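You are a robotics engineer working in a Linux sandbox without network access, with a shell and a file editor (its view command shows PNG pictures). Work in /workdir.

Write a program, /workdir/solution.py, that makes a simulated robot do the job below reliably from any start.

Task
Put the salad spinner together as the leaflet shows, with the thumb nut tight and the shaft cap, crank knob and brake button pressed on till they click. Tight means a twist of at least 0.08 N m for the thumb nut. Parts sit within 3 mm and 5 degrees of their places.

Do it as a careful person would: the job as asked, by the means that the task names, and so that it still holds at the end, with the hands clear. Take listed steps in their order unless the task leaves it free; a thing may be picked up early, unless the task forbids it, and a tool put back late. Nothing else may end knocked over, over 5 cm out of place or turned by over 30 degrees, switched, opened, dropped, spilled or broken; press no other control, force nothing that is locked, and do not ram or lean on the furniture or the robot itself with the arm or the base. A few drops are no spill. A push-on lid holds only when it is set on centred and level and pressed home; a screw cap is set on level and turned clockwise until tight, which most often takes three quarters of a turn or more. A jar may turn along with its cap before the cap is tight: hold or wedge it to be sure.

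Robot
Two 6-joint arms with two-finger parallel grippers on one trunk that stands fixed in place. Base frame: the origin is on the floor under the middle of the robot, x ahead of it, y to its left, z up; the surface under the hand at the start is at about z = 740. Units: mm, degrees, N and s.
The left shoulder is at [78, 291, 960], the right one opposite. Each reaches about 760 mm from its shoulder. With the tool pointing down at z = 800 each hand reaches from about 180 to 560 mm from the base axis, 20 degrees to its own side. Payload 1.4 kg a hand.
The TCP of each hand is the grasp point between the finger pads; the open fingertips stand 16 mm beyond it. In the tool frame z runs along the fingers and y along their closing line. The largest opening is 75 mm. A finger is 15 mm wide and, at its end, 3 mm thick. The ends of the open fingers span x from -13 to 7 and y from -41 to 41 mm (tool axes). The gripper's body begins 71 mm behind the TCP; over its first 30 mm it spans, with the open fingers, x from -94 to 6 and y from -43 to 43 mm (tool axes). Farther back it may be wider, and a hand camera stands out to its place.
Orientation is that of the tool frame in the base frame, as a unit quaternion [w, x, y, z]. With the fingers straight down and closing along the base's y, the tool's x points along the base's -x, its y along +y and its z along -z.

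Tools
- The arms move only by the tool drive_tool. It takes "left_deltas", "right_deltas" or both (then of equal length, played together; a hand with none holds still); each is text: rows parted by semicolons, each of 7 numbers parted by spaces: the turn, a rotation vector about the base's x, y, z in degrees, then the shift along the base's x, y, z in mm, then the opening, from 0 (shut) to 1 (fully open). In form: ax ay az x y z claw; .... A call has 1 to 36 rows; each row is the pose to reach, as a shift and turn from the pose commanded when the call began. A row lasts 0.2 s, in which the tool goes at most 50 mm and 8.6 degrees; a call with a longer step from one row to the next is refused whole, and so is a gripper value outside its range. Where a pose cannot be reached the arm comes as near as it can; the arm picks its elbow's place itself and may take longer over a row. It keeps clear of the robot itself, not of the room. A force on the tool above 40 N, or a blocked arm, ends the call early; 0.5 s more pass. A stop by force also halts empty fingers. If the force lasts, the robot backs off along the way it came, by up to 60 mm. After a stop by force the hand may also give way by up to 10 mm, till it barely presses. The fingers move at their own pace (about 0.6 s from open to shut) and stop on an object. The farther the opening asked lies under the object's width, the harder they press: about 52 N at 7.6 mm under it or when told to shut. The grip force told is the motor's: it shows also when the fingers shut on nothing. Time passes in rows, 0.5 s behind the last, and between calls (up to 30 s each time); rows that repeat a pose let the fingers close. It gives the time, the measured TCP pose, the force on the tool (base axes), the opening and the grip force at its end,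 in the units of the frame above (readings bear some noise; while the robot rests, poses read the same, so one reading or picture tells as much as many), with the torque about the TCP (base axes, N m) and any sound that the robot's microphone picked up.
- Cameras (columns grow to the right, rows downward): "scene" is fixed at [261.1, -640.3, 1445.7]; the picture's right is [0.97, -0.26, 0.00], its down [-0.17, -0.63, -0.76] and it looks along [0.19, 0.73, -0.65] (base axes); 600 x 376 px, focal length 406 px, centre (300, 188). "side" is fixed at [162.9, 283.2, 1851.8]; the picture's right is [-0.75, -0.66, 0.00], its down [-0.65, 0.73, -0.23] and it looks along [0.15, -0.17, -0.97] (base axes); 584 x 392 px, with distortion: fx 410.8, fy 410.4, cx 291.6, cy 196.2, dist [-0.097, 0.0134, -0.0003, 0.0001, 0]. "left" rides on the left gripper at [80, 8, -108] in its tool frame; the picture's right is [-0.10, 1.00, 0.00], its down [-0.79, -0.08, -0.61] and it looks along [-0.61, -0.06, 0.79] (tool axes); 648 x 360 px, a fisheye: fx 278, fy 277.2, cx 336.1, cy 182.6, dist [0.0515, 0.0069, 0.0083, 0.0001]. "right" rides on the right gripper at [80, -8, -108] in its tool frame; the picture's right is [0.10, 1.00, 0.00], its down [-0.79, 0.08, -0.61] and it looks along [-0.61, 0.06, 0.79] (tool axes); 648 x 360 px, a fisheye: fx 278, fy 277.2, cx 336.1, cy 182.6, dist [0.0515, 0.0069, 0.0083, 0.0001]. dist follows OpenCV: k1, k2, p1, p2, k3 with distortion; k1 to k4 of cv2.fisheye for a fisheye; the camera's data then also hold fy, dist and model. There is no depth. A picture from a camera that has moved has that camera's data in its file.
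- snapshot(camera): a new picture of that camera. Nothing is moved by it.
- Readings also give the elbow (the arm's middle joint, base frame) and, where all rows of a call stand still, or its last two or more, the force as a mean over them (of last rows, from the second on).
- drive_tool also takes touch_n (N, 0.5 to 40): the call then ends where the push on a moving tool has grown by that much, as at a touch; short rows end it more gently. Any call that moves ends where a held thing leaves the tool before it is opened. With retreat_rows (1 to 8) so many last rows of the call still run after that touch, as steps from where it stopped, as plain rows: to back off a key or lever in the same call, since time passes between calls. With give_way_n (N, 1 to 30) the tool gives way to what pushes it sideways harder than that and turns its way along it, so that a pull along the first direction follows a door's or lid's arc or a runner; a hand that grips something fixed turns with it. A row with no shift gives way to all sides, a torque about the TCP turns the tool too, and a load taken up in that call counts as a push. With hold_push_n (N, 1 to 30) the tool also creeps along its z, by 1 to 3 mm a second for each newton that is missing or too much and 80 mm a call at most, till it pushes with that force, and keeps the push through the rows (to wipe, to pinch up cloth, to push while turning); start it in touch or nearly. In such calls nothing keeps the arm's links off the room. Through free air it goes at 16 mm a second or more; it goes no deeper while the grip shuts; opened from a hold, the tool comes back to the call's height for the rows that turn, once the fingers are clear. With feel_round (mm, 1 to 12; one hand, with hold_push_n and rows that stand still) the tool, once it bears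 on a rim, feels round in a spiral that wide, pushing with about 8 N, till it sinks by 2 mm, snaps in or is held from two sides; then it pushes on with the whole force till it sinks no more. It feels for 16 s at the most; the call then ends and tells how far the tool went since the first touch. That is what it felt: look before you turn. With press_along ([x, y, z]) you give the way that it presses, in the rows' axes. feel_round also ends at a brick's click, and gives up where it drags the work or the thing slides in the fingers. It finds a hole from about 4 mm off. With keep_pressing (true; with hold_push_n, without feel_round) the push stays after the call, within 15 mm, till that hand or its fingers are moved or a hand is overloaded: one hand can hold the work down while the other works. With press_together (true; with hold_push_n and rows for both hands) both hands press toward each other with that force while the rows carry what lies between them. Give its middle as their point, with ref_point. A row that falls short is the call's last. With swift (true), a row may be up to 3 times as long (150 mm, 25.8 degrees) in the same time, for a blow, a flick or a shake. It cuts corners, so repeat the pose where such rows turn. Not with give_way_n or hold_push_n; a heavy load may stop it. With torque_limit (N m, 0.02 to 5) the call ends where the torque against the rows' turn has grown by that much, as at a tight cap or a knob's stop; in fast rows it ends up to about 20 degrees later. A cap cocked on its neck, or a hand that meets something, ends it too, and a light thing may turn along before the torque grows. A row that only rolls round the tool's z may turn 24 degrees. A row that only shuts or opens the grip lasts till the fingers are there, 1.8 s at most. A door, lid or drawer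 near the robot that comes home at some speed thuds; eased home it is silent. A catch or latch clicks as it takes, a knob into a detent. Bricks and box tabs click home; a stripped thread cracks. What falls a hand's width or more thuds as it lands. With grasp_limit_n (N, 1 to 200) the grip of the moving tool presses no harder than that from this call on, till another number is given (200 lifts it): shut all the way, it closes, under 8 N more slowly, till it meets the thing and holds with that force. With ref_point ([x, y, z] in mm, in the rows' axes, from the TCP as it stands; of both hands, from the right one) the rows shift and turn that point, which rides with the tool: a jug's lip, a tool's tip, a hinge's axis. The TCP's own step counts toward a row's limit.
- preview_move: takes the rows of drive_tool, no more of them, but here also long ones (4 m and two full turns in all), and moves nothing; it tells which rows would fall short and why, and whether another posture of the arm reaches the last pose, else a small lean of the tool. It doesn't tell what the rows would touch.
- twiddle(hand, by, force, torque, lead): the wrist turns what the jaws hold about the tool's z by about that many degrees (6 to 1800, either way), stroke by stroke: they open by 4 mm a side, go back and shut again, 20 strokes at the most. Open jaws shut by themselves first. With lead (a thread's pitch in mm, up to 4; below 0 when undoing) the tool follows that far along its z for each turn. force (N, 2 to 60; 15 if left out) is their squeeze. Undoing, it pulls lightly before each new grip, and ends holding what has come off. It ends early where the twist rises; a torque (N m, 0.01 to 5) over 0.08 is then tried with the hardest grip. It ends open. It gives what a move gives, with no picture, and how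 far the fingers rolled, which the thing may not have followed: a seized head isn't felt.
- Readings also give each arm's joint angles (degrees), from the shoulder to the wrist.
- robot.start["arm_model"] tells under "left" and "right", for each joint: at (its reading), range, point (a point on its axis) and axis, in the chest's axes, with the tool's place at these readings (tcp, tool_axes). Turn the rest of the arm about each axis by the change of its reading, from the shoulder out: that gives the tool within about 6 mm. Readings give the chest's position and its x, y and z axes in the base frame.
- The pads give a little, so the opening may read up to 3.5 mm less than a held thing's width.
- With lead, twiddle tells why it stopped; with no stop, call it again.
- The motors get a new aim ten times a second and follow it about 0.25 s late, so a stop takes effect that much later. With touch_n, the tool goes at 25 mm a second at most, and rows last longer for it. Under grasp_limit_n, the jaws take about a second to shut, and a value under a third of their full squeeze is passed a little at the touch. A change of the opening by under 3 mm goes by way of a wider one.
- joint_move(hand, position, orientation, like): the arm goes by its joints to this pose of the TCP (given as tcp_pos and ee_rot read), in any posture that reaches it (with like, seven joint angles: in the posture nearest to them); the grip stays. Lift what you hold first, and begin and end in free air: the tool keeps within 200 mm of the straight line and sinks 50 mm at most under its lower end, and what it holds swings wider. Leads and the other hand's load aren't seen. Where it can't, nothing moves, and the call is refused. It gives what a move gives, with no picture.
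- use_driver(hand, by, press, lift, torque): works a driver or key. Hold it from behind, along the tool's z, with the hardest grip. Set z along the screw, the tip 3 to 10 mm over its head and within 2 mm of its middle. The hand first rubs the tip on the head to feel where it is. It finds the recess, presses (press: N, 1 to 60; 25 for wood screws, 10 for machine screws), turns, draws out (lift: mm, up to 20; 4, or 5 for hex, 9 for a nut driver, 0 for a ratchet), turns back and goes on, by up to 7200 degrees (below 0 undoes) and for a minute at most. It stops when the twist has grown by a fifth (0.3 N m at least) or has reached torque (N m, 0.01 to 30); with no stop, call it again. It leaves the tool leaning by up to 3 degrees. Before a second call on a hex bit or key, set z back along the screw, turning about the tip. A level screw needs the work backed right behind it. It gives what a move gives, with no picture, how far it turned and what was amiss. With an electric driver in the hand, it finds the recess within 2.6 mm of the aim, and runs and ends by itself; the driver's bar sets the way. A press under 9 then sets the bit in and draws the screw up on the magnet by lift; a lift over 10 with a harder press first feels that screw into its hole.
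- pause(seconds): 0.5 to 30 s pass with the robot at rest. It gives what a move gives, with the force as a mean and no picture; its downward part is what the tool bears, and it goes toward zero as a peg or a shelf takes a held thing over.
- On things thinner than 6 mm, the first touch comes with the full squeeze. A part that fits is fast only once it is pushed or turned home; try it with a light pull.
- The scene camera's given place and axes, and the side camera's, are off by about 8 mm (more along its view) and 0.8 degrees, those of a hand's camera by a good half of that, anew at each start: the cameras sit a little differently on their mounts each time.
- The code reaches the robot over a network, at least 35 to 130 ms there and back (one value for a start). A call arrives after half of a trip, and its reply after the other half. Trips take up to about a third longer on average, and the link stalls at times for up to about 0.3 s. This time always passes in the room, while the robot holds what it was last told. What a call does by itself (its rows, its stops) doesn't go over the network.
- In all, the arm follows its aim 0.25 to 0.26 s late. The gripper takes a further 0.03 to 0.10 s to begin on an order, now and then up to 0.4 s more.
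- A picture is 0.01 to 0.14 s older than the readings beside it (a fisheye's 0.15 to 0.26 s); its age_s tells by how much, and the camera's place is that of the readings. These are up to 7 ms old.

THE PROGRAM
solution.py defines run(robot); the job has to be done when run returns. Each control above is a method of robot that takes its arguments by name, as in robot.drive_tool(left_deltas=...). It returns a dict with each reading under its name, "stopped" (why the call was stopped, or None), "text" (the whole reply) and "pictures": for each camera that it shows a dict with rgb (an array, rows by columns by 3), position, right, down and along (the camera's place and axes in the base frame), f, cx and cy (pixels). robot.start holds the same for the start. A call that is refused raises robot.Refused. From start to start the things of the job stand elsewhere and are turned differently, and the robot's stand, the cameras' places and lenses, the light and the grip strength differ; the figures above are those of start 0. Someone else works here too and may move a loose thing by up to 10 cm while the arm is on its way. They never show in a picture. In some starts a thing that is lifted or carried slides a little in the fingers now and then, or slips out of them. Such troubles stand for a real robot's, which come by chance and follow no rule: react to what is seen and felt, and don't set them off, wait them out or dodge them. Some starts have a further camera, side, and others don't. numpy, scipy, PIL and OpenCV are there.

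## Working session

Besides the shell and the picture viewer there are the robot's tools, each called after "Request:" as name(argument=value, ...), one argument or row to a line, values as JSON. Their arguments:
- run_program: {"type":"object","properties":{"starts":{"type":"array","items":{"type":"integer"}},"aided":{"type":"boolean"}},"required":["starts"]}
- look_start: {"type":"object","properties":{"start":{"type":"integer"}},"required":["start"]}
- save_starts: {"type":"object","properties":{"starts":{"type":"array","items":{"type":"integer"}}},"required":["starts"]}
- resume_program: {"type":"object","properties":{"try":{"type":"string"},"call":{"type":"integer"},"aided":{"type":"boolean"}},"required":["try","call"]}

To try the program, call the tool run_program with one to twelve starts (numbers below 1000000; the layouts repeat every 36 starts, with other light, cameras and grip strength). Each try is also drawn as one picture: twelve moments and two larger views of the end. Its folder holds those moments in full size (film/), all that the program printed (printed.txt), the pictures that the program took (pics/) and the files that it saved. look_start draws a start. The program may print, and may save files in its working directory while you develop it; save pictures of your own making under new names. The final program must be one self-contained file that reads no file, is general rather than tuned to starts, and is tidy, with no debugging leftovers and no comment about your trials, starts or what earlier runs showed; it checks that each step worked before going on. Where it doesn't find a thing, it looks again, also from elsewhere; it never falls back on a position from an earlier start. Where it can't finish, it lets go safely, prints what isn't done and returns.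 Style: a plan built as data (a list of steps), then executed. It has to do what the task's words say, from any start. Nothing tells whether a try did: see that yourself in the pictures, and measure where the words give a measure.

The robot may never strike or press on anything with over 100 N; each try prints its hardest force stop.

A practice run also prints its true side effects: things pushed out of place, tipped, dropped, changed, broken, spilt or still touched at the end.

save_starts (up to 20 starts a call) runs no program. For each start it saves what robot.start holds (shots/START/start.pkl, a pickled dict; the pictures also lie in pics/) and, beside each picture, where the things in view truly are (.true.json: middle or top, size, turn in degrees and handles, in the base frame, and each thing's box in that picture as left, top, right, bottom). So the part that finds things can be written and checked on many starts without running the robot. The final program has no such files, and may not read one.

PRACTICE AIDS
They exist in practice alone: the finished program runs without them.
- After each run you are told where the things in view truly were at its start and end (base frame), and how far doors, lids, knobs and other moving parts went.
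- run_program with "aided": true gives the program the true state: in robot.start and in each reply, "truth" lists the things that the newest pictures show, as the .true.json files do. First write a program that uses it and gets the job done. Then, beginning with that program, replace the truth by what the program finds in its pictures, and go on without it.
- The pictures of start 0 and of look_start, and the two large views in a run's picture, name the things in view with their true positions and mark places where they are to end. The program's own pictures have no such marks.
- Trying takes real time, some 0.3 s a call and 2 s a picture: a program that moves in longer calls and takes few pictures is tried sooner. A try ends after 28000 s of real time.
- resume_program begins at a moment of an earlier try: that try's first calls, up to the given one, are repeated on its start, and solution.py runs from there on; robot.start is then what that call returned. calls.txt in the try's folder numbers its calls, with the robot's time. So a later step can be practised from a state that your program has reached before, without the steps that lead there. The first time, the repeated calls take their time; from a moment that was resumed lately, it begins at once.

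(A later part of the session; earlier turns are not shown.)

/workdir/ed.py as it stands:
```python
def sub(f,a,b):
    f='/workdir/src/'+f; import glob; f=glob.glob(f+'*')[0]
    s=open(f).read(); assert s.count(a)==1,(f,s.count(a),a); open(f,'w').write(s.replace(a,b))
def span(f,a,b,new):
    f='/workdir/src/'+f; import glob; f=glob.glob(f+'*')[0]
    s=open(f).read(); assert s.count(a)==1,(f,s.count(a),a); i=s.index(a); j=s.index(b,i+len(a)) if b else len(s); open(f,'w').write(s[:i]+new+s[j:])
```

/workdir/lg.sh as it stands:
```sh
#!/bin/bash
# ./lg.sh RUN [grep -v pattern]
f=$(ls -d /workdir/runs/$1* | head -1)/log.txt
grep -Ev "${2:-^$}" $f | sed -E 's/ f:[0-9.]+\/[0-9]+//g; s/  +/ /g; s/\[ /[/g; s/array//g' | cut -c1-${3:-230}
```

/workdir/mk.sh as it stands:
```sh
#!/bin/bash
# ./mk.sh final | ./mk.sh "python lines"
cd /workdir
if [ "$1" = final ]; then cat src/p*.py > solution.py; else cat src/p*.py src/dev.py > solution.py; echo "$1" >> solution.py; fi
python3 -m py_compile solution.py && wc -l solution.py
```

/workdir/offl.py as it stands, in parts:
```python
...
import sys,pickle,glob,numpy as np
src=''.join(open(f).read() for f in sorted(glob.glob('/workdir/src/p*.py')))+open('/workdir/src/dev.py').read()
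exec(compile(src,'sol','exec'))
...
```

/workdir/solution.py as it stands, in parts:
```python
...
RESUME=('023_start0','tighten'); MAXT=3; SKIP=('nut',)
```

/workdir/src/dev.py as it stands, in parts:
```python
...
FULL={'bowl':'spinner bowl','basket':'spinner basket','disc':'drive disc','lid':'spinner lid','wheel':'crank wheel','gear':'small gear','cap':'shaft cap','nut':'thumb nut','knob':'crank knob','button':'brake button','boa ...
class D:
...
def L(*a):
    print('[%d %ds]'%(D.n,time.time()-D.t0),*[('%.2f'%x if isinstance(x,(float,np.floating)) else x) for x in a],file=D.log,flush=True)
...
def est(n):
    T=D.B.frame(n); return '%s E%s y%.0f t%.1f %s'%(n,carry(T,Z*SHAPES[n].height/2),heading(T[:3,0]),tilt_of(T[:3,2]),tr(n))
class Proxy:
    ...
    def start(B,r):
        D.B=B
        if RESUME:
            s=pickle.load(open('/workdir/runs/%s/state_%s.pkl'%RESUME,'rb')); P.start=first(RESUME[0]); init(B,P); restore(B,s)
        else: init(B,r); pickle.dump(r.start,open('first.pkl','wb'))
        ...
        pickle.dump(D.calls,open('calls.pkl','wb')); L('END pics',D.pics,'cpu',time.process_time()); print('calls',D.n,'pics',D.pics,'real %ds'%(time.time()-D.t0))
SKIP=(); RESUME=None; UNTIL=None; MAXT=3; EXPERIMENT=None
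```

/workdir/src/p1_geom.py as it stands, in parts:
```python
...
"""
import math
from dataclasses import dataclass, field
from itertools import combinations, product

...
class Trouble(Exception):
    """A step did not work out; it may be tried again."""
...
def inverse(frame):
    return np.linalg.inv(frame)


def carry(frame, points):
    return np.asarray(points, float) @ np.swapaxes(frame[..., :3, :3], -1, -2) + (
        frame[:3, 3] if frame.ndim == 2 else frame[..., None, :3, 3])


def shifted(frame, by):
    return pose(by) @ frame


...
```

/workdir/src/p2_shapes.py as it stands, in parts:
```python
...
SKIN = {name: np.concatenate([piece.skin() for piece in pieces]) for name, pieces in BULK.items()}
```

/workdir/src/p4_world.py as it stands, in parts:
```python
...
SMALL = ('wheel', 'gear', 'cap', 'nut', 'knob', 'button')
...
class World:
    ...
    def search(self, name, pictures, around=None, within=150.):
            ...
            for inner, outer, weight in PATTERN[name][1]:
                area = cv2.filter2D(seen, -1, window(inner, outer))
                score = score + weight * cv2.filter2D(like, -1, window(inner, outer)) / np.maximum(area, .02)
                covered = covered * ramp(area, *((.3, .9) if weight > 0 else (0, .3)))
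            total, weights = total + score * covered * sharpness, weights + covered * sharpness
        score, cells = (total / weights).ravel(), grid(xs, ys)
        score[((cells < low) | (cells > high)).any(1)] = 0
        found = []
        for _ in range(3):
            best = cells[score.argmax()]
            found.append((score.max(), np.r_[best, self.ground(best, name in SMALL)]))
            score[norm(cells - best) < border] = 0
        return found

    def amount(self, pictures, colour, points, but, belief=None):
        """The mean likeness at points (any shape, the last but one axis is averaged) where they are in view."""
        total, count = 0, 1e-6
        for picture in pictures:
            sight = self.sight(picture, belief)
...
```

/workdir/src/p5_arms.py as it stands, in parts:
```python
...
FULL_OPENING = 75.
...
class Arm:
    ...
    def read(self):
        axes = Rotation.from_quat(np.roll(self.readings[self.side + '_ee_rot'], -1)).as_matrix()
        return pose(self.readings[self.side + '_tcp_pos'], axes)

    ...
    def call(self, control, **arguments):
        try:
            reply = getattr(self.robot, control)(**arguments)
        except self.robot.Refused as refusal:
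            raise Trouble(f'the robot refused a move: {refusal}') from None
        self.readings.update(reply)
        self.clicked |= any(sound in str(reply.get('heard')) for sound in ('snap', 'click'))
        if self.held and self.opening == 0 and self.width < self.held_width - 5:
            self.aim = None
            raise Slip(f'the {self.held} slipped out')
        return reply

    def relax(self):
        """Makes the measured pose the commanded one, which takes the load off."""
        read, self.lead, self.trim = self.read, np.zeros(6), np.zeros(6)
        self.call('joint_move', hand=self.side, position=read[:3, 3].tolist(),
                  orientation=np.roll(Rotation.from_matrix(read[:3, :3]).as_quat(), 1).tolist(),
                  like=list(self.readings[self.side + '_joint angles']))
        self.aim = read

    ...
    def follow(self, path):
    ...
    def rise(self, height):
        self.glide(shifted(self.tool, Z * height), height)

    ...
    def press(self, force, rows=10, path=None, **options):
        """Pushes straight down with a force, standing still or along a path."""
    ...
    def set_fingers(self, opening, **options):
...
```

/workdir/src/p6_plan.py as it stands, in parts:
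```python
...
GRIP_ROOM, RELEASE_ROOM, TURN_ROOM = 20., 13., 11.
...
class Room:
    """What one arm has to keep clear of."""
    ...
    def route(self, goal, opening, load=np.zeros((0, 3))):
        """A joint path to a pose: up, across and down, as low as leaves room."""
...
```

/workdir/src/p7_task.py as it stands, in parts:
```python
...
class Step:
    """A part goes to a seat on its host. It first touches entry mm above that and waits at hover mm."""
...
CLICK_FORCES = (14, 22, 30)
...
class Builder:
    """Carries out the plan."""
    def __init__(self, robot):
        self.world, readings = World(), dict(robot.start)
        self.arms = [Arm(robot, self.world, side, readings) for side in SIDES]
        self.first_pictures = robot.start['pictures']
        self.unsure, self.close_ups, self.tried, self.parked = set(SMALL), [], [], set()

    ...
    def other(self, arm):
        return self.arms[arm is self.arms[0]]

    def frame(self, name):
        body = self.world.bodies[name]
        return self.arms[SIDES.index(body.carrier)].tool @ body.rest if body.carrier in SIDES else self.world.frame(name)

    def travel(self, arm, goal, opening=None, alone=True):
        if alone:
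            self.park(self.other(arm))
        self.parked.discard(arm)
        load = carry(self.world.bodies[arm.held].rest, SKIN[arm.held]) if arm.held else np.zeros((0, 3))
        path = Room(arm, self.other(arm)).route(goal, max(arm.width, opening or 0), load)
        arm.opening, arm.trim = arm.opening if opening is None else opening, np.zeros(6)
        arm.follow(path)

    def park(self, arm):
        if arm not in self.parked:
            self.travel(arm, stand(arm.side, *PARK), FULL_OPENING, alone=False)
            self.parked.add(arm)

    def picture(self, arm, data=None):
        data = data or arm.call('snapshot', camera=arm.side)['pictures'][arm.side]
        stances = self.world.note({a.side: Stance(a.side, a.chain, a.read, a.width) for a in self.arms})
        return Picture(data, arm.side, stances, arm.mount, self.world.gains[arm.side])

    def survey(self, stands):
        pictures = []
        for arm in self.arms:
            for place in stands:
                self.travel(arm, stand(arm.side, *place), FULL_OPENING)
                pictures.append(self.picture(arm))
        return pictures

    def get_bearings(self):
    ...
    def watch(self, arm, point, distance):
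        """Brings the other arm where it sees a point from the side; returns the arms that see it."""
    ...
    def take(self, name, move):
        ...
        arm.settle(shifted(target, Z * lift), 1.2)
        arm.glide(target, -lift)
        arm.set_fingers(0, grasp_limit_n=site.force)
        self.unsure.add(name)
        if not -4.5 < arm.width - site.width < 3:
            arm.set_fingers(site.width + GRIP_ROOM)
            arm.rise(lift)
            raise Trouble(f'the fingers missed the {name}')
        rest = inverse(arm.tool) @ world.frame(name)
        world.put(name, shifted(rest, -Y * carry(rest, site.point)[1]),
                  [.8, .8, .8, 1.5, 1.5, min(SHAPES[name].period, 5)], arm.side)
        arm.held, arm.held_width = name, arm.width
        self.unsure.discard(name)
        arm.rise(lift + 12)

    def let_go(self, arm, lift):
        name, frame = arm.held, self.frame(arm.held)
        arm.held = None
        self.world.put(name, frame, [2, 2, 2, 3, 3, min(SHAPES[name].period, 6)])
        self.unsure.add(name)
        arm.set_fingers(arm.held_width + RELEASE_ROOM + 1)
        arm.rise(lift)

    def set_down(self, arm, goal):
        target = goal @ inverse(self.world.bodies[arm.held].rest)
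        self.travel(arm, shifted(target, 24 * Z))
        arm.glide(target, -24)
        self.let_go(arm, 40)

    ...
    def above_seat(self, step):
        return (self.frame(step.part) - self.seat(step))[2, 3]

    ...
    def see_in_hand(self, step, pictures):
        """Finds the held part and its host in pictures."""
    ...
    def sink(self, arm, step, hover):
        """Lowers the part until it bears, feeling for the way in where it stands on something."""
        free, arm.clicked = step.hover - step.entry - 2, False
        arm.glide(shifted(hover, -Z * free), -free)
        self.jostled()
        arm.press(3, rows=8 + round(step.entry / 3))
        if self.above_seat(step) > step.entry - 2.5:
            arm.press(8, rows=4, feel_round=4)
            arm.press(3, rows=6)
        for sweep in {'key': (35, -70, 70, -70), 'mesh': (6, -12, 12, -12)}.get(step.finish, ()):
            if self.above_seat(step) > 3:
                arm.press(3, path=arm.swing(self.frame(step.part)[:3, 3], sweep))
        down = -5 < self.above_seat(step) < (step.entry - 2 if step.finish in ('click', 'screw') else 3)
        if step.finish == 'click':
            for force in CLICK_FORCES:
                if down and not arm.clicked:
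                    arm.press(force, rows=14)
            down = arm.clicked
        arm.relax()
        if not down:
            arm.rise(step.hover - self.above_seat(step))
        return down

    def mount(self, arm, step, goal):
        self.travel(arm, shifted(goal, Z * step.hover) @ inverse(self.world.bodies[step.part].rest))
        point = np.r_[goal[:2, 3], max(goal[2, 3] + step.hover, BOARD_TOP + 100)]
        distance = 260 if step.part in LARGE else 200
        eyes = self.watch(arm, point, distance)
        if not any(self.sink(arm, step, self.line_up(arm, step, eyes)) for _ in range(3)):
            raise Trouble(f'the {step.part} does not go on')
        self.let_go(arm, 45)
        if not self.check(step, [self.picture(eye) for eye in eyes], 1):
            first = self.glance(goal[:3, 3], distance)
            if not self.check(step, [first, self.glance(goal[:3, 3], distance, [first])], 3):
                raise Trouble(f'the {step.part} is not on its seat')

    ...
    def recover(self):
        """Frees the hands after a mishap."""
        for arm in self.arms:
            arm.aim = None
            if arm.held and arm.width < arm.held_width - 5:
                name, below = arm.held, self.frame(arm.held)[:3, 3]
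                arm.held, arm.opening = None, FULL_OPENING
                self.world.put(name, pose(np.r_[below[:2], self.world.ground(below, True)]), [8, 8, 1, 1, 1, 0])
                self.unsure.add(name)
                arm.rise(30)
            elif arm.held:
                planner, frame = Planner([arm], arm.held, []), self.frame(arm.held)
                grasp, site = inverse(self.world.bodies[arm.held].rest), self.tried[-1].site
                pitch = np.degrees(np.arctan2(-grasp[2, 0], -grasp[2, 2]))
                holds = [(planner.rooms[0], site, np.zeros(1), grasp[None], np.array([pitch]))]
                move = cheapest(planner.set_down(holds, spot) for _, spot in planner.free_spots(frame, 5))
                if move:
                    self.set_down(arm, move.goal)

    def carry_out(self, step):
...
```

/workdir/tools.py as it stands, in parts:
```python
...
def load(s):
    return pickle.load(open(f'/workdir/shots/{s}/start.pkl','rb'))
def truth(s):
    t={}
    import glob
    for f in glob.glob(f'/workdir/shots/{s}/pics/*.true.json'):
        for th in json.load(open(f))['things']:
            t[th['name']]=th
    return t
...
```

Request:
resume_program(
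  try="runs/023_start0",
  call=331,
  aided=true,
)

```text
start 0: the program ran to its end; ended at 882 s after 91 calls; force stops 0; side effects: none; picture: runs/026_start0/film.png
truly, at the start (base frame, mm): spinner basket middle [507.0, 367.0, 790.0], turned -90.0 degrees; drive disc middle [327.0, 518.0, 773.0], turned -177.0 degrees; spinner lid middle [482.0, -200.0, 773.0], turned -83.0 degrees; small gear middle [296.0, 314.0, 758.0], turned 37.0 degrees; crank wheel middle [285.0, 71.0, 764.0], turned 42.0 degrees; shaft cap middle [381.0, -3.0, 760.0], turned 55.0 degrees; thumb nut middle [287.0, -163.0, 760.0], turned 10.0 degrees; crank knob middle [477.0, -69.0, 768.0], turned 129.0 degrees; brake button middle [526.0, -7.0, 759.0], turned -41.0 degrees; spinner bowl middle [492.0, 162.0, 799.0], turned -90.0 degrees; spinner board middle [447.0, 162.0, 759.0], turned -90.0 degrees
truly, at the end (base frame, mm): spinner basket middle [493.0, 161.0, 798.0], turned -128.0 degrees; spinner lid middle [494.0, 161.0, 860.0], turned -39.0 degrees; small gear middle [494.0, 161.0, 856.0], turned 57.0 degrees; crank wheel middle [530.0, 133.0, 863.0], turned 48.0 degrees; shaft cap middle [494.0, 161.0, 871.0], turned 84.0 degrees; thumb nut middle [530.0, 132.0, 886.0], turned 84.0 degrees; crank knob middle [546.0, 150.0, 877.0], turned -145.0 degrees; brake button middle [457.0, 114.0, 857.0], turned -73.0 degrees
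The salad spinner is put together.
calls 422 pics 17 real 307s
```

```bash
cd /workdir; ./lg.sh 026 '' 240 | head -120
```

```text
[331 0s] == checkpoint knob call 331
[335 11s] update ['r'] lid:0.79/80 disc:0.04/14 basket:0.81/46 board:0.70/9 gear:0.60/23
[338 20s] update ['r'] board:0.77/22
[338 21s] choose knob 0.72 lead 0.33
[338 21s] located knob E[472.7 -69.6 767.6] y-0 t0.1 T[477, -69, 768] y129 t0
[338 21s] move knob left last cost 2.33 site (0, 0, 20) pick [42. 58. 63. 31. 88. -1.] pitch 24 goal [543. 150. 861.] [20. 49. 54. 63. 109. 61.] pitch 23 tilt 1 yaw 86
[344 43s] update ['l'] board:0.77/16 knob:0.70/41
[346 48s] settled [0.4 -0.2 -0.4] trim [-0.04 0.02 -0.46 0.31 0.07 0.04]
[348 51s] fingers 0 17.10 tool [469.2 -66.7 779.1]
[349 53s] took knob E[473.7 -71. 807.3] y-0 t0.1 T[479, -70, 808] y129 t0 w 17.10
[354 79s] watch 2 [597.1 -34.1 945.5] [23. 41. 67. 21. 74. -14.]
[356 83s] update ['l', 'r'] lid:0.63/223 board:0.78/12 wheel:0.67/188 gear:0.71/59 cap:0.75/72 nut:0.45/94 basket:0.76/15
[356 83s] in hand knob E[542.3 147.8 896.5] y86 t2.7 T[545, 148, 897] y-145 t2 miss [-1.1 -3.2 19.4] | wheel E[526.4 131.9 862.5] y49 t1.3 T[529, 131, 863] y49 t0
[362 109s] settled [0.9 -0.2 0.2] trim [-0.06 0. -0.12 0.08 0.08 0.02]
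[363 110s] update ['l'] lid:0.64/103 board:0.78/12 wheel:0.71/75 gear:0.69/25 cap:0.69/40 nut:0.19/47
[363 110s] in hand knob E[544.8 152.4 898.6] y86 t0.6 T[548, 152, 899] y-145 t0 miss [2. 1.4 21.6] | wheel E[526.4 132. 862.5] y49 t1.3 T[529, 131, 863] y49 t0
[368 127s] settled [-0.5 -0. -0. ] trim [-0.02 -0.3 0.62 -0.51 -0.01 0. ]
[369 128s] update ['l'] lid:0.65/105 board:0.79/12 wheel:0.74/74 gear:0.66/25 cap:0.69/40 nut:0.16/47
[369 128s] in hand knob E[542.7 151.2 897.8] y86 t1.6 T[546, 151, 899] y-145 t1 miss [-0.3 -0.1 20.7] | wheel E[526.4 132.1 862.5] y49 t1.2 T[529, 131, 863] y49 t0
[371 139s] reply ['heard: snap']
[371 139s] press 3 {} off [0.3 -0.3 -1.3] F [2.2, -1.4, 4.0] w 17.10 T[546, 150, 877] y-145 t1
[376 148s] update ['l', 'r'] lid:0.74/212 board:0.80/13 wheel:0.68/177 gear:0.72/59 cap:0.77/73 nut:0.40/94 basket:0.77/15
[376 149s] choose knob 0.68 lead 0.68
[376 149s] checked True knob E[543.8 150.7 877.2] y86 t1.1 T[546, 150, 877] y-145 t0
[376 149s] == checkpoint button call 376
[380 159s] update ['r'] lid:0.73/65 basket:0.75/45 board:0.86/28
[387 181s] update ['l'] lid:0.62/14 board:0.77/29
[387 182s] choose button 0.78 lead 0.47
[387 182s] located button E[522.6 -8.2 759.3] y0 t0.2 T[526, -7, 759] y-41 t0
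[387 182s] move button left last cost 3.89 site (0, 0, 7.5) pick [36. 62. 57. 37. 103. 35.] pitch 24 goal [453. 114. 851.] [25. 25. 99. 29. 86. -5.] pitch 23 tilt 1 yaw -32
[390 192s] update ['l'] lid:0.04/13 disc:0.02/15 basket:0.73/36 wheel:0.55/57 nut:0.30/18 button:0.78/54
[392 198s] settled [-0.5 0.7 -1.3] trim [-0. 0.04 -0.57 0.47 0.19 0.1 ]
[394 202s] fingers 0 24.80 tool [518.1 -8.8 769.8]
[395 205s] took button E[522.3 -9.8 794.2] y0 t0.3 T[526, -7, 793] y-40 t1 w 24.80
[399 224s] watch 2 [353.9 12. 949.5] [47. 3. 122. 3. 89. 0.]
[401 227s] update ['l', 'r'] lid:0.75/281 board:0.77/82 wheel:0.72/181 gear:0.75/28 cap:0.72/40 nut:0.45/75 knob:0.67/42 basket:0.86/53
[401 228s] choose button 0.46 lead 0.46
[401 228s] in hand button E[450.9 114.9 871.7] y-33 t3.3 T[454, 115, 871] y-73 t1 miss [-2.6 1. 14.2] | lid E[491.4 160.6 860.4] y-39 t0.6 T[493, 161, 860] y-39 t0
[403 235s] settled [-0.1 0.1 -0.7] trim [-0.03 -0.13 -0.11 0.02 0.06 0.15]
[404 237s] update ['l'] lid:0.80/133 board:0.84/31 wheel:0.63/53 gear:0.75/25 cap:0.66/40 nut:0.25/26 knob:0.74/34
[404 237s] in hand button E[453.6 115.5 872.7] y-33 t1.4 T[456, 116, 872] y-73 t2 miss [0.1 1.3 15.2] | lid E[491.5 160.6 860.4] y-39 t0.5 T[493, 161, 860] y-39 t0
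[407 246s] settled [0. 0.3 -0.3] trim [-0.17 -0.1 -0.37 0.04 -0.12 0.09]
[409 254s] press 3 {} off [0.4 0.1 1.3] F [-0.7, 0.1, 3.0] w 24.80 T[456, 114, 859] y-73 t2
[410 272s] reply ['heard: snap']
[410 272s] press 14 {} off [1.2 -0.1 -1.2] F [-3.3, 0.5, 13.8] w 24.80 T[457, 114, 857] y-73 t1
[411 277s] reply ['heard: pop']
[412 280s] reply ['heard: snap']
[415 287s] update ['l', 'r'] lid:0.73/271 board:0.73/79 wheel:0.68/197 gear:0.70/55 cap:0.73/80 nut:0.44/91 knob:0.76/42 disc:0.26/7 basket:0.78/53
[415 287s] choose button 0.73 lead 0.73
[415 287s] checked True button E[454.8 114.2 857.5] y-32 t0.4 T[457, 114, 857] y-73 t0
[422 307s] END pics 17 cpu 12.21
```

```bash
cd /workdir
cat > tmp/e1.py <<'EOF'
exec(open('/workdir/ed.py').read())
sub('p5',"""        self.clicked |= any(sound in str(reply.get('heard')) for sound in ('snap', 'click'))
""","""        for sound in re.findall('snap|click|pop', str(reply.get('heard'))):
            self.clicked = sound != 'pop'
""")
sub('p1',"import math\n","import math\nimport re\n")
span('p7',"        if step.finish == 'click':\n            for force","    def mount(self",'''        down = down and (step.finish != 'click' or self.click(arm))
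        arm.relax()
        if not down:
            arm.rise(step.hover - self.above_seat(step))
        return down

    def click(self, arm):
        """Presses ever harder until the part has clicked, easing off each time so as not to jerk it loose."""
        for force in CLICK_FORCES:
            arm.press(force, rows=10)
            arm.press(3, rows=6)
            if arm.clicked:
                break
        return arm.clicked

''')
sub('p7','''        self.let_go(arm, 45)
        if not self.check''','''        for _ in range(3):
            arm.set_fingers(arm.held_width + RELEASE_ROOM)
            if step.finish != 'click' or arm.clicked:
                break
            arm.set_fingers(0)
            self.click(arm)
        self.let_go(arm, 45)
        if step.finish == 'click' and not arm.clicked:
            raise Trouble(f'the {step.part} does not stay on')
        if not self.check''')
sub('p7',"        arm.set_fingers(arm.held_width + RELEASE_ROOM + 1)\n","        if not arm.opening:\n            arm.set_fingers(arm.held_width + RELEASE_ROOM)\n")
open('/workdir/src/dev.py','a').write('''
def odd(robot):
    B=Builder(robot); B.get_bearings()
    def mount(arm,step,goal):
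        B.travel(arm,shifted(goal,Z*60)@inverse(B.world.bodies[step.part].rest))
        point=goal[:3,3]+Z*60; eyes=B.watch(arm,point,200)
        B.see_in_hand(step,[B.picture(e) for e in eyes]); L('ODD DONE',est(step.part))
        if step is not steps[-1]: B.recover()
    B.mount=mount
    parts=ONLY or [n for n in ('disc','lid')+SMALL if FULL[n] in D.truth and D.truth[FULL[n]]['tilt']>4]
    L('odd parts',parts)
    steps=[Step(n,'bowl',(0,0,100) if n in('disc','lid','gear','cap') else (-40,0,115),10,20,'set') for n in parts]
    for s in steps:
        try: B.carry_out(s)
        except Trouble as t: L('GAVE UP',t)
ONLY=()
''')
EOF
python3 tmp/e1.py; ./mk.sh "MAXT=5; EXPERIMENT=odd"
```

```text
2143 solution.py
```

Request:
run_program(
  starts=[28],
  aided=true,
)

```text
start 28: the program ran to its end; ended at 1028 s after 527 calls; force stops 0; side effects: none; picture: runs/027_start28/film.png
truly, at the start (base frame, mm): spinner basket middle [607.0, 217.0, 790.0], turned -90.0 degrees; drive disc middle [426.0, 421.0, 771.0], turned -163.0 degrees; spinner lid middle [589.0, -339.0, 773.0], turned -10.0 degrees; small gear middle [439.0, 77.0, 758.0], turned 83.0 degrees; crank wheel middle [518.0, -124.0, 764.0], turned -91.0 degrees; shaft cap middle [357.0, -127.0, 748.0], turned -55.0 degrees; thumb nut middle [365.0, -190.0, 752.0], turned 79.0 degrees; crank knob middle [421.0, -388.0, 768.0], turned 100.0 degrees; brake button middle [343.0, 64.0, 747.0], turned 64.0 degrees; green napkin middle [500.0, 683.0, 760.0], its own corners [[521.0, 668.0, 740.0], [483.0, 562.0, 741.0], [546.0, 643.0, 751.0], [482.0, 826.0, 741.0]], 18% lying open; spinner board middle [547.0, 12.0, 759.0], turned -90.0 degrees; spinner bowl middle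 [592.0, 12.0, 799.0], turned -90.0 degrees
truly, at the end (base frame, mm): spinner basket middle [607.0, 217.0, 790.0], turned -90.0 degrees; drive disc middle [595.0, 12.0, 821.0], turned 98.0 degrees; spinner lid middle [589.0, -339.0, 773.0], turned -10.0 degrees; small gear middle [439.0, 77.0, 758.0], turned 83.0 degrees; crank wheel middle [518.0, -124.0, 764.0], turned -91.0 degrees; shaft cap middle [357.0, -127.0, 748.0], turned -55.0 degrees; thumb nut middle [411.0, -55.0, 760.0], turned -146.0 degrees; crank knob middle [421.0, -388.0, 768.0], turned 100.0 degrees; brake button middle [343.0, 64.0, 747.0], turned 64.0 degrees; spinner bowl middle [592.0, 12.0, 799.0], turned -90.0 degrees; spinner board middle [547.0, 12.0, 759.0], turned -90.0 degrees; spinner leaflet middle [866.0, 140.0, 873.0], turned -89.0 degrees
nut: the bowl was not found
nut: the bowl was not found
nut: the bowl was not found
nut: the bowl was not found
nut: the bowl was not found
Traceback (most recent call last):
  File "solution.py", line 2121, in run
    try: (EXPERIMENT or final_run)(P)
         ~~~~~~~~~~~~~~~~~~~~~~~~~^^^
  File "solution.py", line 2140, in odd
    try: B.carry_out(s)
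         ~~~~~~~~~~~^^^
  File "solution.py", line 2041, in g
    r=f(self,*a,**k)
  File "solution.py", line 1977, in carry_out
    self.locate(name)
    ~~~~~~~~~~~^^^^^^
  File "solution.py", line 2041, in g
    r=f(self,*a,**k)
  File "solution.py", line 1648, in locate
    raise Trouble(f'the {name} was not found')
          ~~~~~~~^^^^^^^^^^^^^^^^^^^^^^^^^^^^^
  File "solution.py", line 2103, in trouble
    if D.troubles>MAXT: raise RuntimeError('too many troubles')
                        ^^^^^^^^^^^^^^^^^^^^^^^^^^^^^^^^^^^^^^^
RuntimeError: too many troubles
calls 527 pics 186 real 1083s
```

```bash
cd /workdir; ./lg.sh 027 'settled|update' 240 | head -120
```

```text
[24 50s] search lid 12 [(0.68, ([590., -326., 752.])), (0.22, ([779., 46., 752.]))]
[24 51s] search disc 12 [(0.6, ([424., 423., 752.])), (0.2, ([685., -606., 752.]))]
[24 52s] search basket 12 [(0.64, ([586., 219., 752.])), (0.53, ([448., 660., 752.]))]
[24 52s] search bowl 12 [(0.32, ([581., 16., 752.])), (0.13, ([611., -620., 752.]))]
[24 55s] calibrated board:0.88/636 lid:0.83/1544 disc:0.80/713 basket:0.73/1102 bowl:0.81/1223
[24 56s] search wheel 12 [(0.94, ([511., -117., 752.])), (0.26, ([685., 615., 740.]))]
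[24 57s] choose wheel 0.71 lead 0.71
[24 57s] search gear 12 [(0.94, ([436., 82., 752.])), (0.46, ([658., 613., 740.]))]
[24 58s] choose gear 0.75 lead 0.75
[24 58s] search cap 12 [(0.92, ([353., -124., 740.])), (0.62, ([644., 23., 752.]))]
[24 58s] choose cap 0.88 lead 0.88
[24 59s] search nut 12 [(0.87, ([364., -188., 740.])), (0.44, ([442., -584., 740.]))]
[24 59s] choose nut 0.56 lead 0.56
[24 59s] search knob 12 [(0.88, ([417., -383., 752.])), (0.37, ([594., -416., 740.]))]
[24 60s] choose knob 0.80 lead 0.80
[24 60s] search button 12 [(0.81, ([340., 70., 740.])), (0.16, ([709., 586., 740.]))]
[24 60s] choose button 0.80 lead 0.80
[24 60s] lid E[587.2 -334.2 772.9] y-10 t0.9 T[589, -339, 773] y-10 t0
[24 60s] disc E[423.4 428. 772.5] y0 t6.5 T[426, 421, 771] y-163 t7
[24 60s] basket E[605.1 223.1 788.9] y0 t0.3 T[607, 217, 790] y-90 t0
[24 60s] bowl E[590.3 17.6 798.9] y-0 t0.5 T[592, 12, 799] y-90 t0
[24 60s] board E[544.6 17.2 765. ] y0 t0.0 T[547, 12, 759] y-90 t0
[24 60s] wheel E[515.7 -118.9 763.4] y6 t0.4 T[518, -124, 764] y-91 t0
[24 60s] gear E[436.2 82.7 758.6] y-7 t0.1 T[439, 77, 758] y83 t0
[24 60s] cap E[354. -122.4 749.7] y-0 t0.2 T[357, -127, 748] y-55 t0
[24 60s] nut E[363.7 -185.5 757.1] y-0 t0.4 T[365, -190, 752] y79 t88
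[24 60s] knob E[418.4 -383.3 768.6] y0 t0.6 T[421, -388, 768] y100 t0
[24 60s] button E[339.9 69.3 750.8] y-0 t0.2 T[343, 64, 747] y64 t180
[24 60s] odd parts ['disc', 'nut', 'button']
[24 60s] == checkpoint disc call 24
[24 61s] move disc left last cost 4.49 site (0, 0, 18) pick [-12. 27. 123. 10. 115. 62.] pitch 32 goal [591. 18. 851.] [29. 55. 52. 36. 92. 7.] pitch 37 tilt 1 yaw -98
[33 84s] fingers 0 11.10 tool [420.6 424.2 779.3]
[34 86s] took disc E[422.9 429.6 823.4] y0 t6.6 T[424, 421, 822] y-163 t6 w 11.10
[38 102s] watch 2 [618.5 -168.1 990.2] [10. 45. 45. 49. 76. -20.]
[40 105s] in hand disc E[587.3 16.8 926.2] y-98 t0.9 T[588, 10, 926] y99 t1 miss [-4. -0.7 53.9] | bowl E[590.4 17.6 798.8] y-0 t0.6 T[592, 12, 799] y-90 t0
[40 105s] ODD DONE disc E[587.3 16.8 926.2] y-98 t0.9 T[588, 10, 926] y99 t1
[40 105s] == checkpoint nut call 40
[51 125s] search bowl 1 [(0.29, ([592., 14., 752.])), (0.11, ([484., -43., 752.]))]
[51 126s] choose nut 0.80 lead 0.29
[51 127s] turned over nut
[51 127s] located nut E[363. -185.1 753.2] y179 t89.6 T[365, -190, 752] y79 t88
[51 127s] move nut left relay cost 9.98 site (0, 0, 8.5) pick [67. 66. 58. 31. 128. 58.] pitch 45 goal [412. -50. 757.] [59. 62. 66. 50. 117. -88.] pitch 28 tilt 17 yaw 30
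[63 154s] took nut E[364. -184.3 794.6] y-177 t89.5 T[365, -190, 793] y70 t89 w 23.20
[73 179s] search bowl 1 [(0.02, ([458., 2., 752.])), (0.0, ([548., -43., 752.]))]
[75 183s] search bowl 1 [(0.19, ([650., 122., 752.])), (0.18, ([593., 23., 752.]))]
[99 234s] search bowl 10 [(0.43, ([593., 20., 752.])), (0.12, ([599., 149., 752.]))]
[101 239s] search bowl 1 [(0.41, ([590., 20., 752.])), (0.17, ([734., 29., 752.]))]
[108 256s] search bowl 1 [(0.03, ([461., 38., 752.])), (0.01, ([524., -40., 752.]))]
[110 261s] search bowl 1 [(0.22, ([650., 116., 752.])), (0.13, ([593., 23., 752.]))]
[113 267s] search bowl 1 [(0.09, ([557., -32., 752.])), (0.03, ([680., -32., 752.]))]
[137 327s] search bowl 10 [(0.45, ([593., 19., 752.])), (0.13, ([596., 148., 752.]))]
[139 333s] search bowl 1 [(0.43, ([589., 18., 752.])), (0.19, ([727., 27., 752.]))]
[146 350s] search bowl 1 [(0.04, ([460., 33., 752.])), (0.01, ([523., -45., 752.]))]
[146 350s] TROUBLE the bowl was not found
[149 355s] search bowl 1 [(0.03, ([460., 6., 752.])), (0.0, ([541., -54., 752.]))]
[151 358s] search bowl 1 [(0.19, ([649., 123., 752.])), (0.15, ([592., 24., 752.]))]
[175 405s] search bowl 10 [(0.44, ([592., 18., 752.])), (0.13, ([598., 150., 752.]))]
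[177 411s] search bowl 1 [(0.43, ([589., 18., 752.])), (0.19, ([727., 27., 752.]))]
[184 426s] search bowl 1 [(0.02, ([460., 36., 752.])), (0.0, ([532., -36., 752.]))]
[186 430s] search bowl 1 [(0.22, ([649., 117., 752.])), (0.1, ([592., 24., 752.]))]
[189 435s] search bowl 1 [(0.05, ([559., -31., 752.])), (0.02, ([682., -31., 752.]))]
[212 482s] search bowl 10 [(0.44, ([592., 20., 752.])), (0.13, ([598., 149., 752.]))]
[214 487s] search bowl 1 [(0.43, ([591., 19., 752.])), (0.19, ([732., 28., 752.]))]
[221 503s] search bowl 1 [(0.02, ([462., 40., 752.])), (0.01, ([525., -38., 752.]))]
[221 503s] TROUBLE the bowl was not found
[224 507s] search bowl 1 [(0.02, ([459., 4., 752.])), (0.0, ([546., -47., 752.]))]
[226 510s] search bowl 1 [(0.2, ([648., 124., 752.])), (0.16, ([591., 25., 752.]))]
[251 554s] search bowl 10 [(0.45, ([591., 19., 752.])), (0.13, ([711., -17., 752.]))]
[253 559s] search bowl 1 [(0.43, ([591., 19., 752.])), (0.18, ([732., 28., 752.]))]
[260 574s] search bowl 1 [(0.03, ([462., 37., 752.])), (0.01, ([525., -41., 752.]))]
[262 578s] search bowl 1 [(0.22, ([648., 118., 752.])), (0.11, ([591., 25., 752.]))]
[265 583s] search bowl 1 [(0.05, ([561., -30., 752.])), (0.02, ([684., -30., 752.]))]
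[289 623s] search bowl 10 [(0.44, ([594., 18., 752.])), (0.13, ([597., 150., 752.]))]
[291 628s] search bowl 1 [(0.45, ([594., 20., 752.])), (0.21, ([726., 26., 752.]))]
[298 643s] search bowl 1 [(0.03, ([462., 35., 752.])), (0.01, ([525., -43., 752.]))]
[298 643s] TROUBLE the bowl was not found
[301 647s] search bowl 1 [(0.03, ([459., 2., 752.])), (0.0, ([546., -49., 752.]))]
[303 650s] search bowl 1 [(0.19, ([651., 122., 752.])), (0.17, ([594., 23., 752.]))]
[328 698s] search bowl 10 [(0.45, ([594., 20., 752.])), (0.13, ([597., 149., 752.]))]
[330 703s] search bowl 1 [(0.44, ([591., 20., 752.])), (0.2, ([729., 29., 752.]))]
[337 716s] search bowl 1 [(0.04, ([462., 32., 752.])), (0.01, ([534., -40., 752.]))]
[339 719s] search bowl 1 [(0.22, ([648., 119., 752.])), (0.11, ([594., 23., 752.]))]
[342 724s] search bowl 1 [(0.04, ([560., -29., 752.])), (0.01, ([683., -29., 752.]))]
[366 766s] search bowl 10 [(0.45, ([593., 19., 752.])), (0.13, ([713., -17., 752.]))]
[368 770s] search bowl 1 [(0.44, ([593., 21., 752.])), (0.2, ([731., 27., 752.]))]
[375 783s] search bowl 1 [(0.03, ([461., 33., 752.])), (0.01, ([533., -39., 752.]))]
[375 783s] TROUBLE the bowl was not found
[378 787s] search bowl 1 [(0.03, ([461., 3., 752.])), (0.0, ([548., -48., 752.]))]
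[380 791s] search bowl 1 [(0.19, ([650., 123., 752.])), (0.17, ([593., 24., 752.]))]
[404 837s] search bowl 10 [(0.44, ([593., 18., 752.])), (0.13, ([599., 150., 752.]))]
[406 842s] search bowl 1 [(0.44, ([593., 18., 752.])), (0.19, ([734., 30., 752.]))]
[413 855s] search bowl 1 [(0.03, ([464., 33., 752.])), (0.01, ([536., -39., 752.]))]
[415 859s] search bowl 1 [(0.23, ([650., 120., 752.])), (0.12, ([593., 24., 752.]))]
[418 865s] search bowl 1 [(0.09, ([553., -1., 752.])), (0.04, ([679., -28., 752.]))]
[442 912s] search bowl 10 [(0.44, ([595., 20., 752.])), (0.12, ([598., 149., 752.]))]
[444 919s] search bowl 1 [(0.44, ([592., 19., 752.])), (0.2, ([730., 28., 752.]))]
[451 939s] search bowl 1 [(0.04, ([463., 34., 752.])), (0.01, ([535., -38., 752.]))]
[451 939s] TROUBLE the bowl was not found
[454 943s] search bowl 1 [(0.03, ([460., 1., 752.])), (0.0, ([547., -50., 752.]))]
[456 947s] search bowl 1 [(0.19, ([649., 124., 752.])), (0.16, ([595., 22., 752.]))]
[481 996s] search bowl 10 [(0.44, ([595., 19., 752.])), (0.12, ([601., 148., 752.]))]
[483 1000s] search bowl 1 [(0.44, ([595., 19., 752.])), (0.2, ([730., 28., 752.]))]
[490 1014s] search bowl 1 [(0.04, ([463., 34., 752.])), (0.01, ([526., -44., 752.]))]
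[492 1017s] search bowl 1 [(0.24, ([649., 118., 752.])), (0.09, ([595., 22., 752.]))]
[495 1023s] search bowl 1 [(0.07, ([561., -30., 752.])), (0.03, ([684., -30., 752.]))]
[518 1066s] search bowl 10 [(0.44, ([594., 18., 752.])), (0.13, ([600., 150., 752.]))]
[520 1070s] search bowl 1 [(0.44, ([594., 20., 752.])), (0.19, ([732., 29., 752.]))]
[527 1083s] search bowl 1 [(0.03, ([465., 38., 752.])), (0.01, ([528., -40., 752.]))]
[527 1083s] TROUBLE the bowl was not found
Traceback (most recent call last):
 File "solution.py", line 2121, in run
 try: (EXPERIMENT or final_run)(P)
 ~~~~~~~~~~~~~~~~~~~~~~~~~^^^
 File "solution.py", line 2140, in odd
 try: B.carry_out(s)
 ~~~~~~~~~~~^^^
 File "solution.py", line 2041, in g
 r=f(self,*a,**k)
 File "solution.py", line 1977, in carry_out
 self.locate(name)
```

```bash
cd /workdir; ./lg.sh 027 '' 240 | sed -n '/checkpoint nut/,/^\[99/p' | head -30; cat > tmp/c1.py <<'EOF'
import pickle
C=pickle.load(open('runs/027_start28/calls.pkl','rb'))
last={}
for n,name,kw,r in C:
    for t in r.get('truth',[]):
        if t['name'] in('thumb nut','drive disc'):
            s=(tuple(t['centre']),t['tilt'])
            if last.get(t['name'])!=s: print(n,t['name'],s,r.get('heard')); last[t['name']]=s
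    if r.get('heard'): print(n,r['heard'])
EOF
python3 tmp/c1.py
```

```text
[40 105s] == checkpoint nut call 40
[48 120s] update ['r'] lid:0.82/143 basket:0.62/31 bowl:0.27/48 board:0.65/80
[51 125s] search bowl 1 [(0.29, ([592., 14., 752.])), (0.11, ([484., -43., 752.]))]
[51 125s] update ['r'] lid:0.80/104 board:0.74/24
[51 126s] choose nut 0.80 lead 0.29
[51 127s] turned over nut
[51 127s] located nut E[363. -185.1 753.2] y179 t89.6 T[365, -190, 752] y79 t88
[51 127s] move nut left relay cost 9.98 site (0, 0, 8.5) pick [67. 66. 58. 31. 128. 58.] pitch 45 goal [412. -50. 757.] [59. 62. 66. 50. 117. -88.] pitch 28 tilt 17 yaw 30
[58 145s] update ['l'] lid:0.91/82 disc:0.03/95 basket:0.76/54 board:0.48/29
[60 149s] settled [-0.2 0.8 -0.3] trim [-0.12 -0.12 -0.12 0.17 -0.08 -0.05]
[63 154s] took nut E[364. -184.3 794.6] y-177 t89.5 T[365, -190, 793] y70 t89 w 23.20
[73 179s] update ['l'] lid:0.85/181 disc:0.01/92 basket:0.48/53 board:0.74/23
[73 179s] search bowl 1 [(0.02, ([458., 2., 752.])), (0.0, ([548., -43., 752.]))]
[75 183s] update ['l'] lid:0.84/156 disc:0.02/92 basket:0.81/24 board:0.65/23
[75 183s] search bowl 1 [(0.19, ([650., 122., 752.])), (0.18, ([593., 23., 752.]))]
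[99 233s] update ['l', 'l', 'l', 'l', 'l', 'r', 'r', 'r', 'r', 'r'] lid:0.82/1257 disc:0.04/617 basket:0.71/828 board:0.91/413
1 drive disc ((426.0, 421.0, 771.0), 7) None
1 thumb nut ((365.0, -190.0, 752.0), 88) None
33 drive disc ((424.0, 421.0, 771.0), 7) None
34 drive disc ((424.0, 421.0, 822.0), 6) None
35 drive disc ((570.0, 242.0, 892.0), 6) None
36 drive disc ((588.0, 11.0, 926.0), 1) None
37 drive disc ((588.0, 10.0, 926.0), 1) None
41 drive disc ((585.0, 12.0, 920.0), 2) None
42 drive disc ((595.0, 12.0, 821.0), 42) None
62 thumb nut ((365.0, -188.0, 753.0), 89) None
63 thumb nut ((365.0, -190.0, 793.0), 89) None
64 thumb nut ((370.0, -125.0, 813.0), 72) None
65 thumb nut ((403.0, -65.0, 821.0), 24) None
66 thumb nut ((412.0, -55.0, 785.0), 14) None
67 thumb nut ((412.0, -55.0, 763.0), 14) None
68 thumb nut ((411.0, -55.0, 760.0), 0) None
```

```bash
cd /workdir
cat > tmp/e1.py <<'EOF'
exec(open('/workdir/ed.py').read())
sub('p7','''        self.parked.discard(arm)
        load = carry(self.world.bodies[arm.held].rest, SKIN[arm.held]) if arm.held else np.zeros((0, 3))
        path = Room(arm, self.other(arm)).route(goal, max(arm.width, opening or 0), load)
        arm.opening, arm.trim = arm.opening if opening is None else opening, np.zeros(6)
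        arm.follow(path)
''','''        self.parked.discard(arm)
        load = carry(self.world.bodies[arm.held].rest, SKIN[arm.held]) if arm.held else np.zeros((0, 3))
        opening = 0 if arm.held else opening
        path = Room(arm, self.other(arm)).route(goal, max(arm.width, opening), load)
        arm.opening, arm.trim = opening, np.zeros(6)
        arm.follow(path)
''')
sub('p7',"def travel(self, arm, goal, opening=None, alone=True):","def travel(self, arm, goal, opening=FULL_OPENING, alone=True):")
s=open('/workdir/src/p7_task.py').read().replace(", FULL_OPENING, alone=False)",", alone=False)").replace(", FULL_OPENING)\n",")\n"); open('/workdir/src/p7_task.py','w').write(s)
sub('p7','''                if move:
                    self.set_down(arm, move.goal)
''','''                self.set_down(arm, move.goal if move else shifted(self.taken_from, Z))
''')
sub('p7','''        rest = inverse(arm.tool) @ world.frame(name)
''','''        self.taken_from = world.frame(name)
        rest = inverse(arm.tool) @ self.taken_from
''')
sub('p7',"self.first_pictures = robot.start['pictures']","self.first_pictures, self.taken_from = robot.start['pictures'], None")
sub('dev',"            D.n+=1\n","            D.n+=1\n            if time.time()-D.t0>MAXREAL: raise SystemError('time is up')\n")
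sub('dev',"SKIP=(); RESUME","MAXREAL=3300; SKIP=(); RESUME")
span('dev',"    def mount(arm,step,goal):","    B.mount=mount",'''    def mount(arm,step,goal):
        B.see_in_hand(step,[B.picture(arm)]); L('ODD DONE',est(step.part))
        if step is not steps[-1]: B.recover()
''')
sub('dev',"D.truth[FULL[n]]['tilt']>4]","D.truth[FULL[n]]['tilt']>4 and not (n in('disc','nut') and D.truth[FULL[n]]['tilt']<100)]")
EOF
python3 tmp/e1.py; grep -n "self.travel" src/p7_task.py; ./mk.sh "MAXT=3; EXPERIMENT=odd; MAXREAL=520"
```

```text
70:            self.travel(arm, stand(arm.side, *PARK), alone=False)
82:                self.travel(arm, stand(arm.side, *place))
111:        self.travel(arm, goal)
120:                self.travel(watcher, goal, alone=False)
254:        self.travel(arm, shifted(planned @ move.grasp, Z * lift), site.width + GRIP_ROOM)
291:        self.travel(arm, shifted(target, 24 * Z))
383:        self.travel(arm, shifted(goal, Z * step.hover) @ inverse(self.world.bodies[step.part].rest))
456:        self.travel(arm, shifted(sweep[door], nut + 24 * Z), TURNING.width + TURN_ROOM)
2143 solution.py
```

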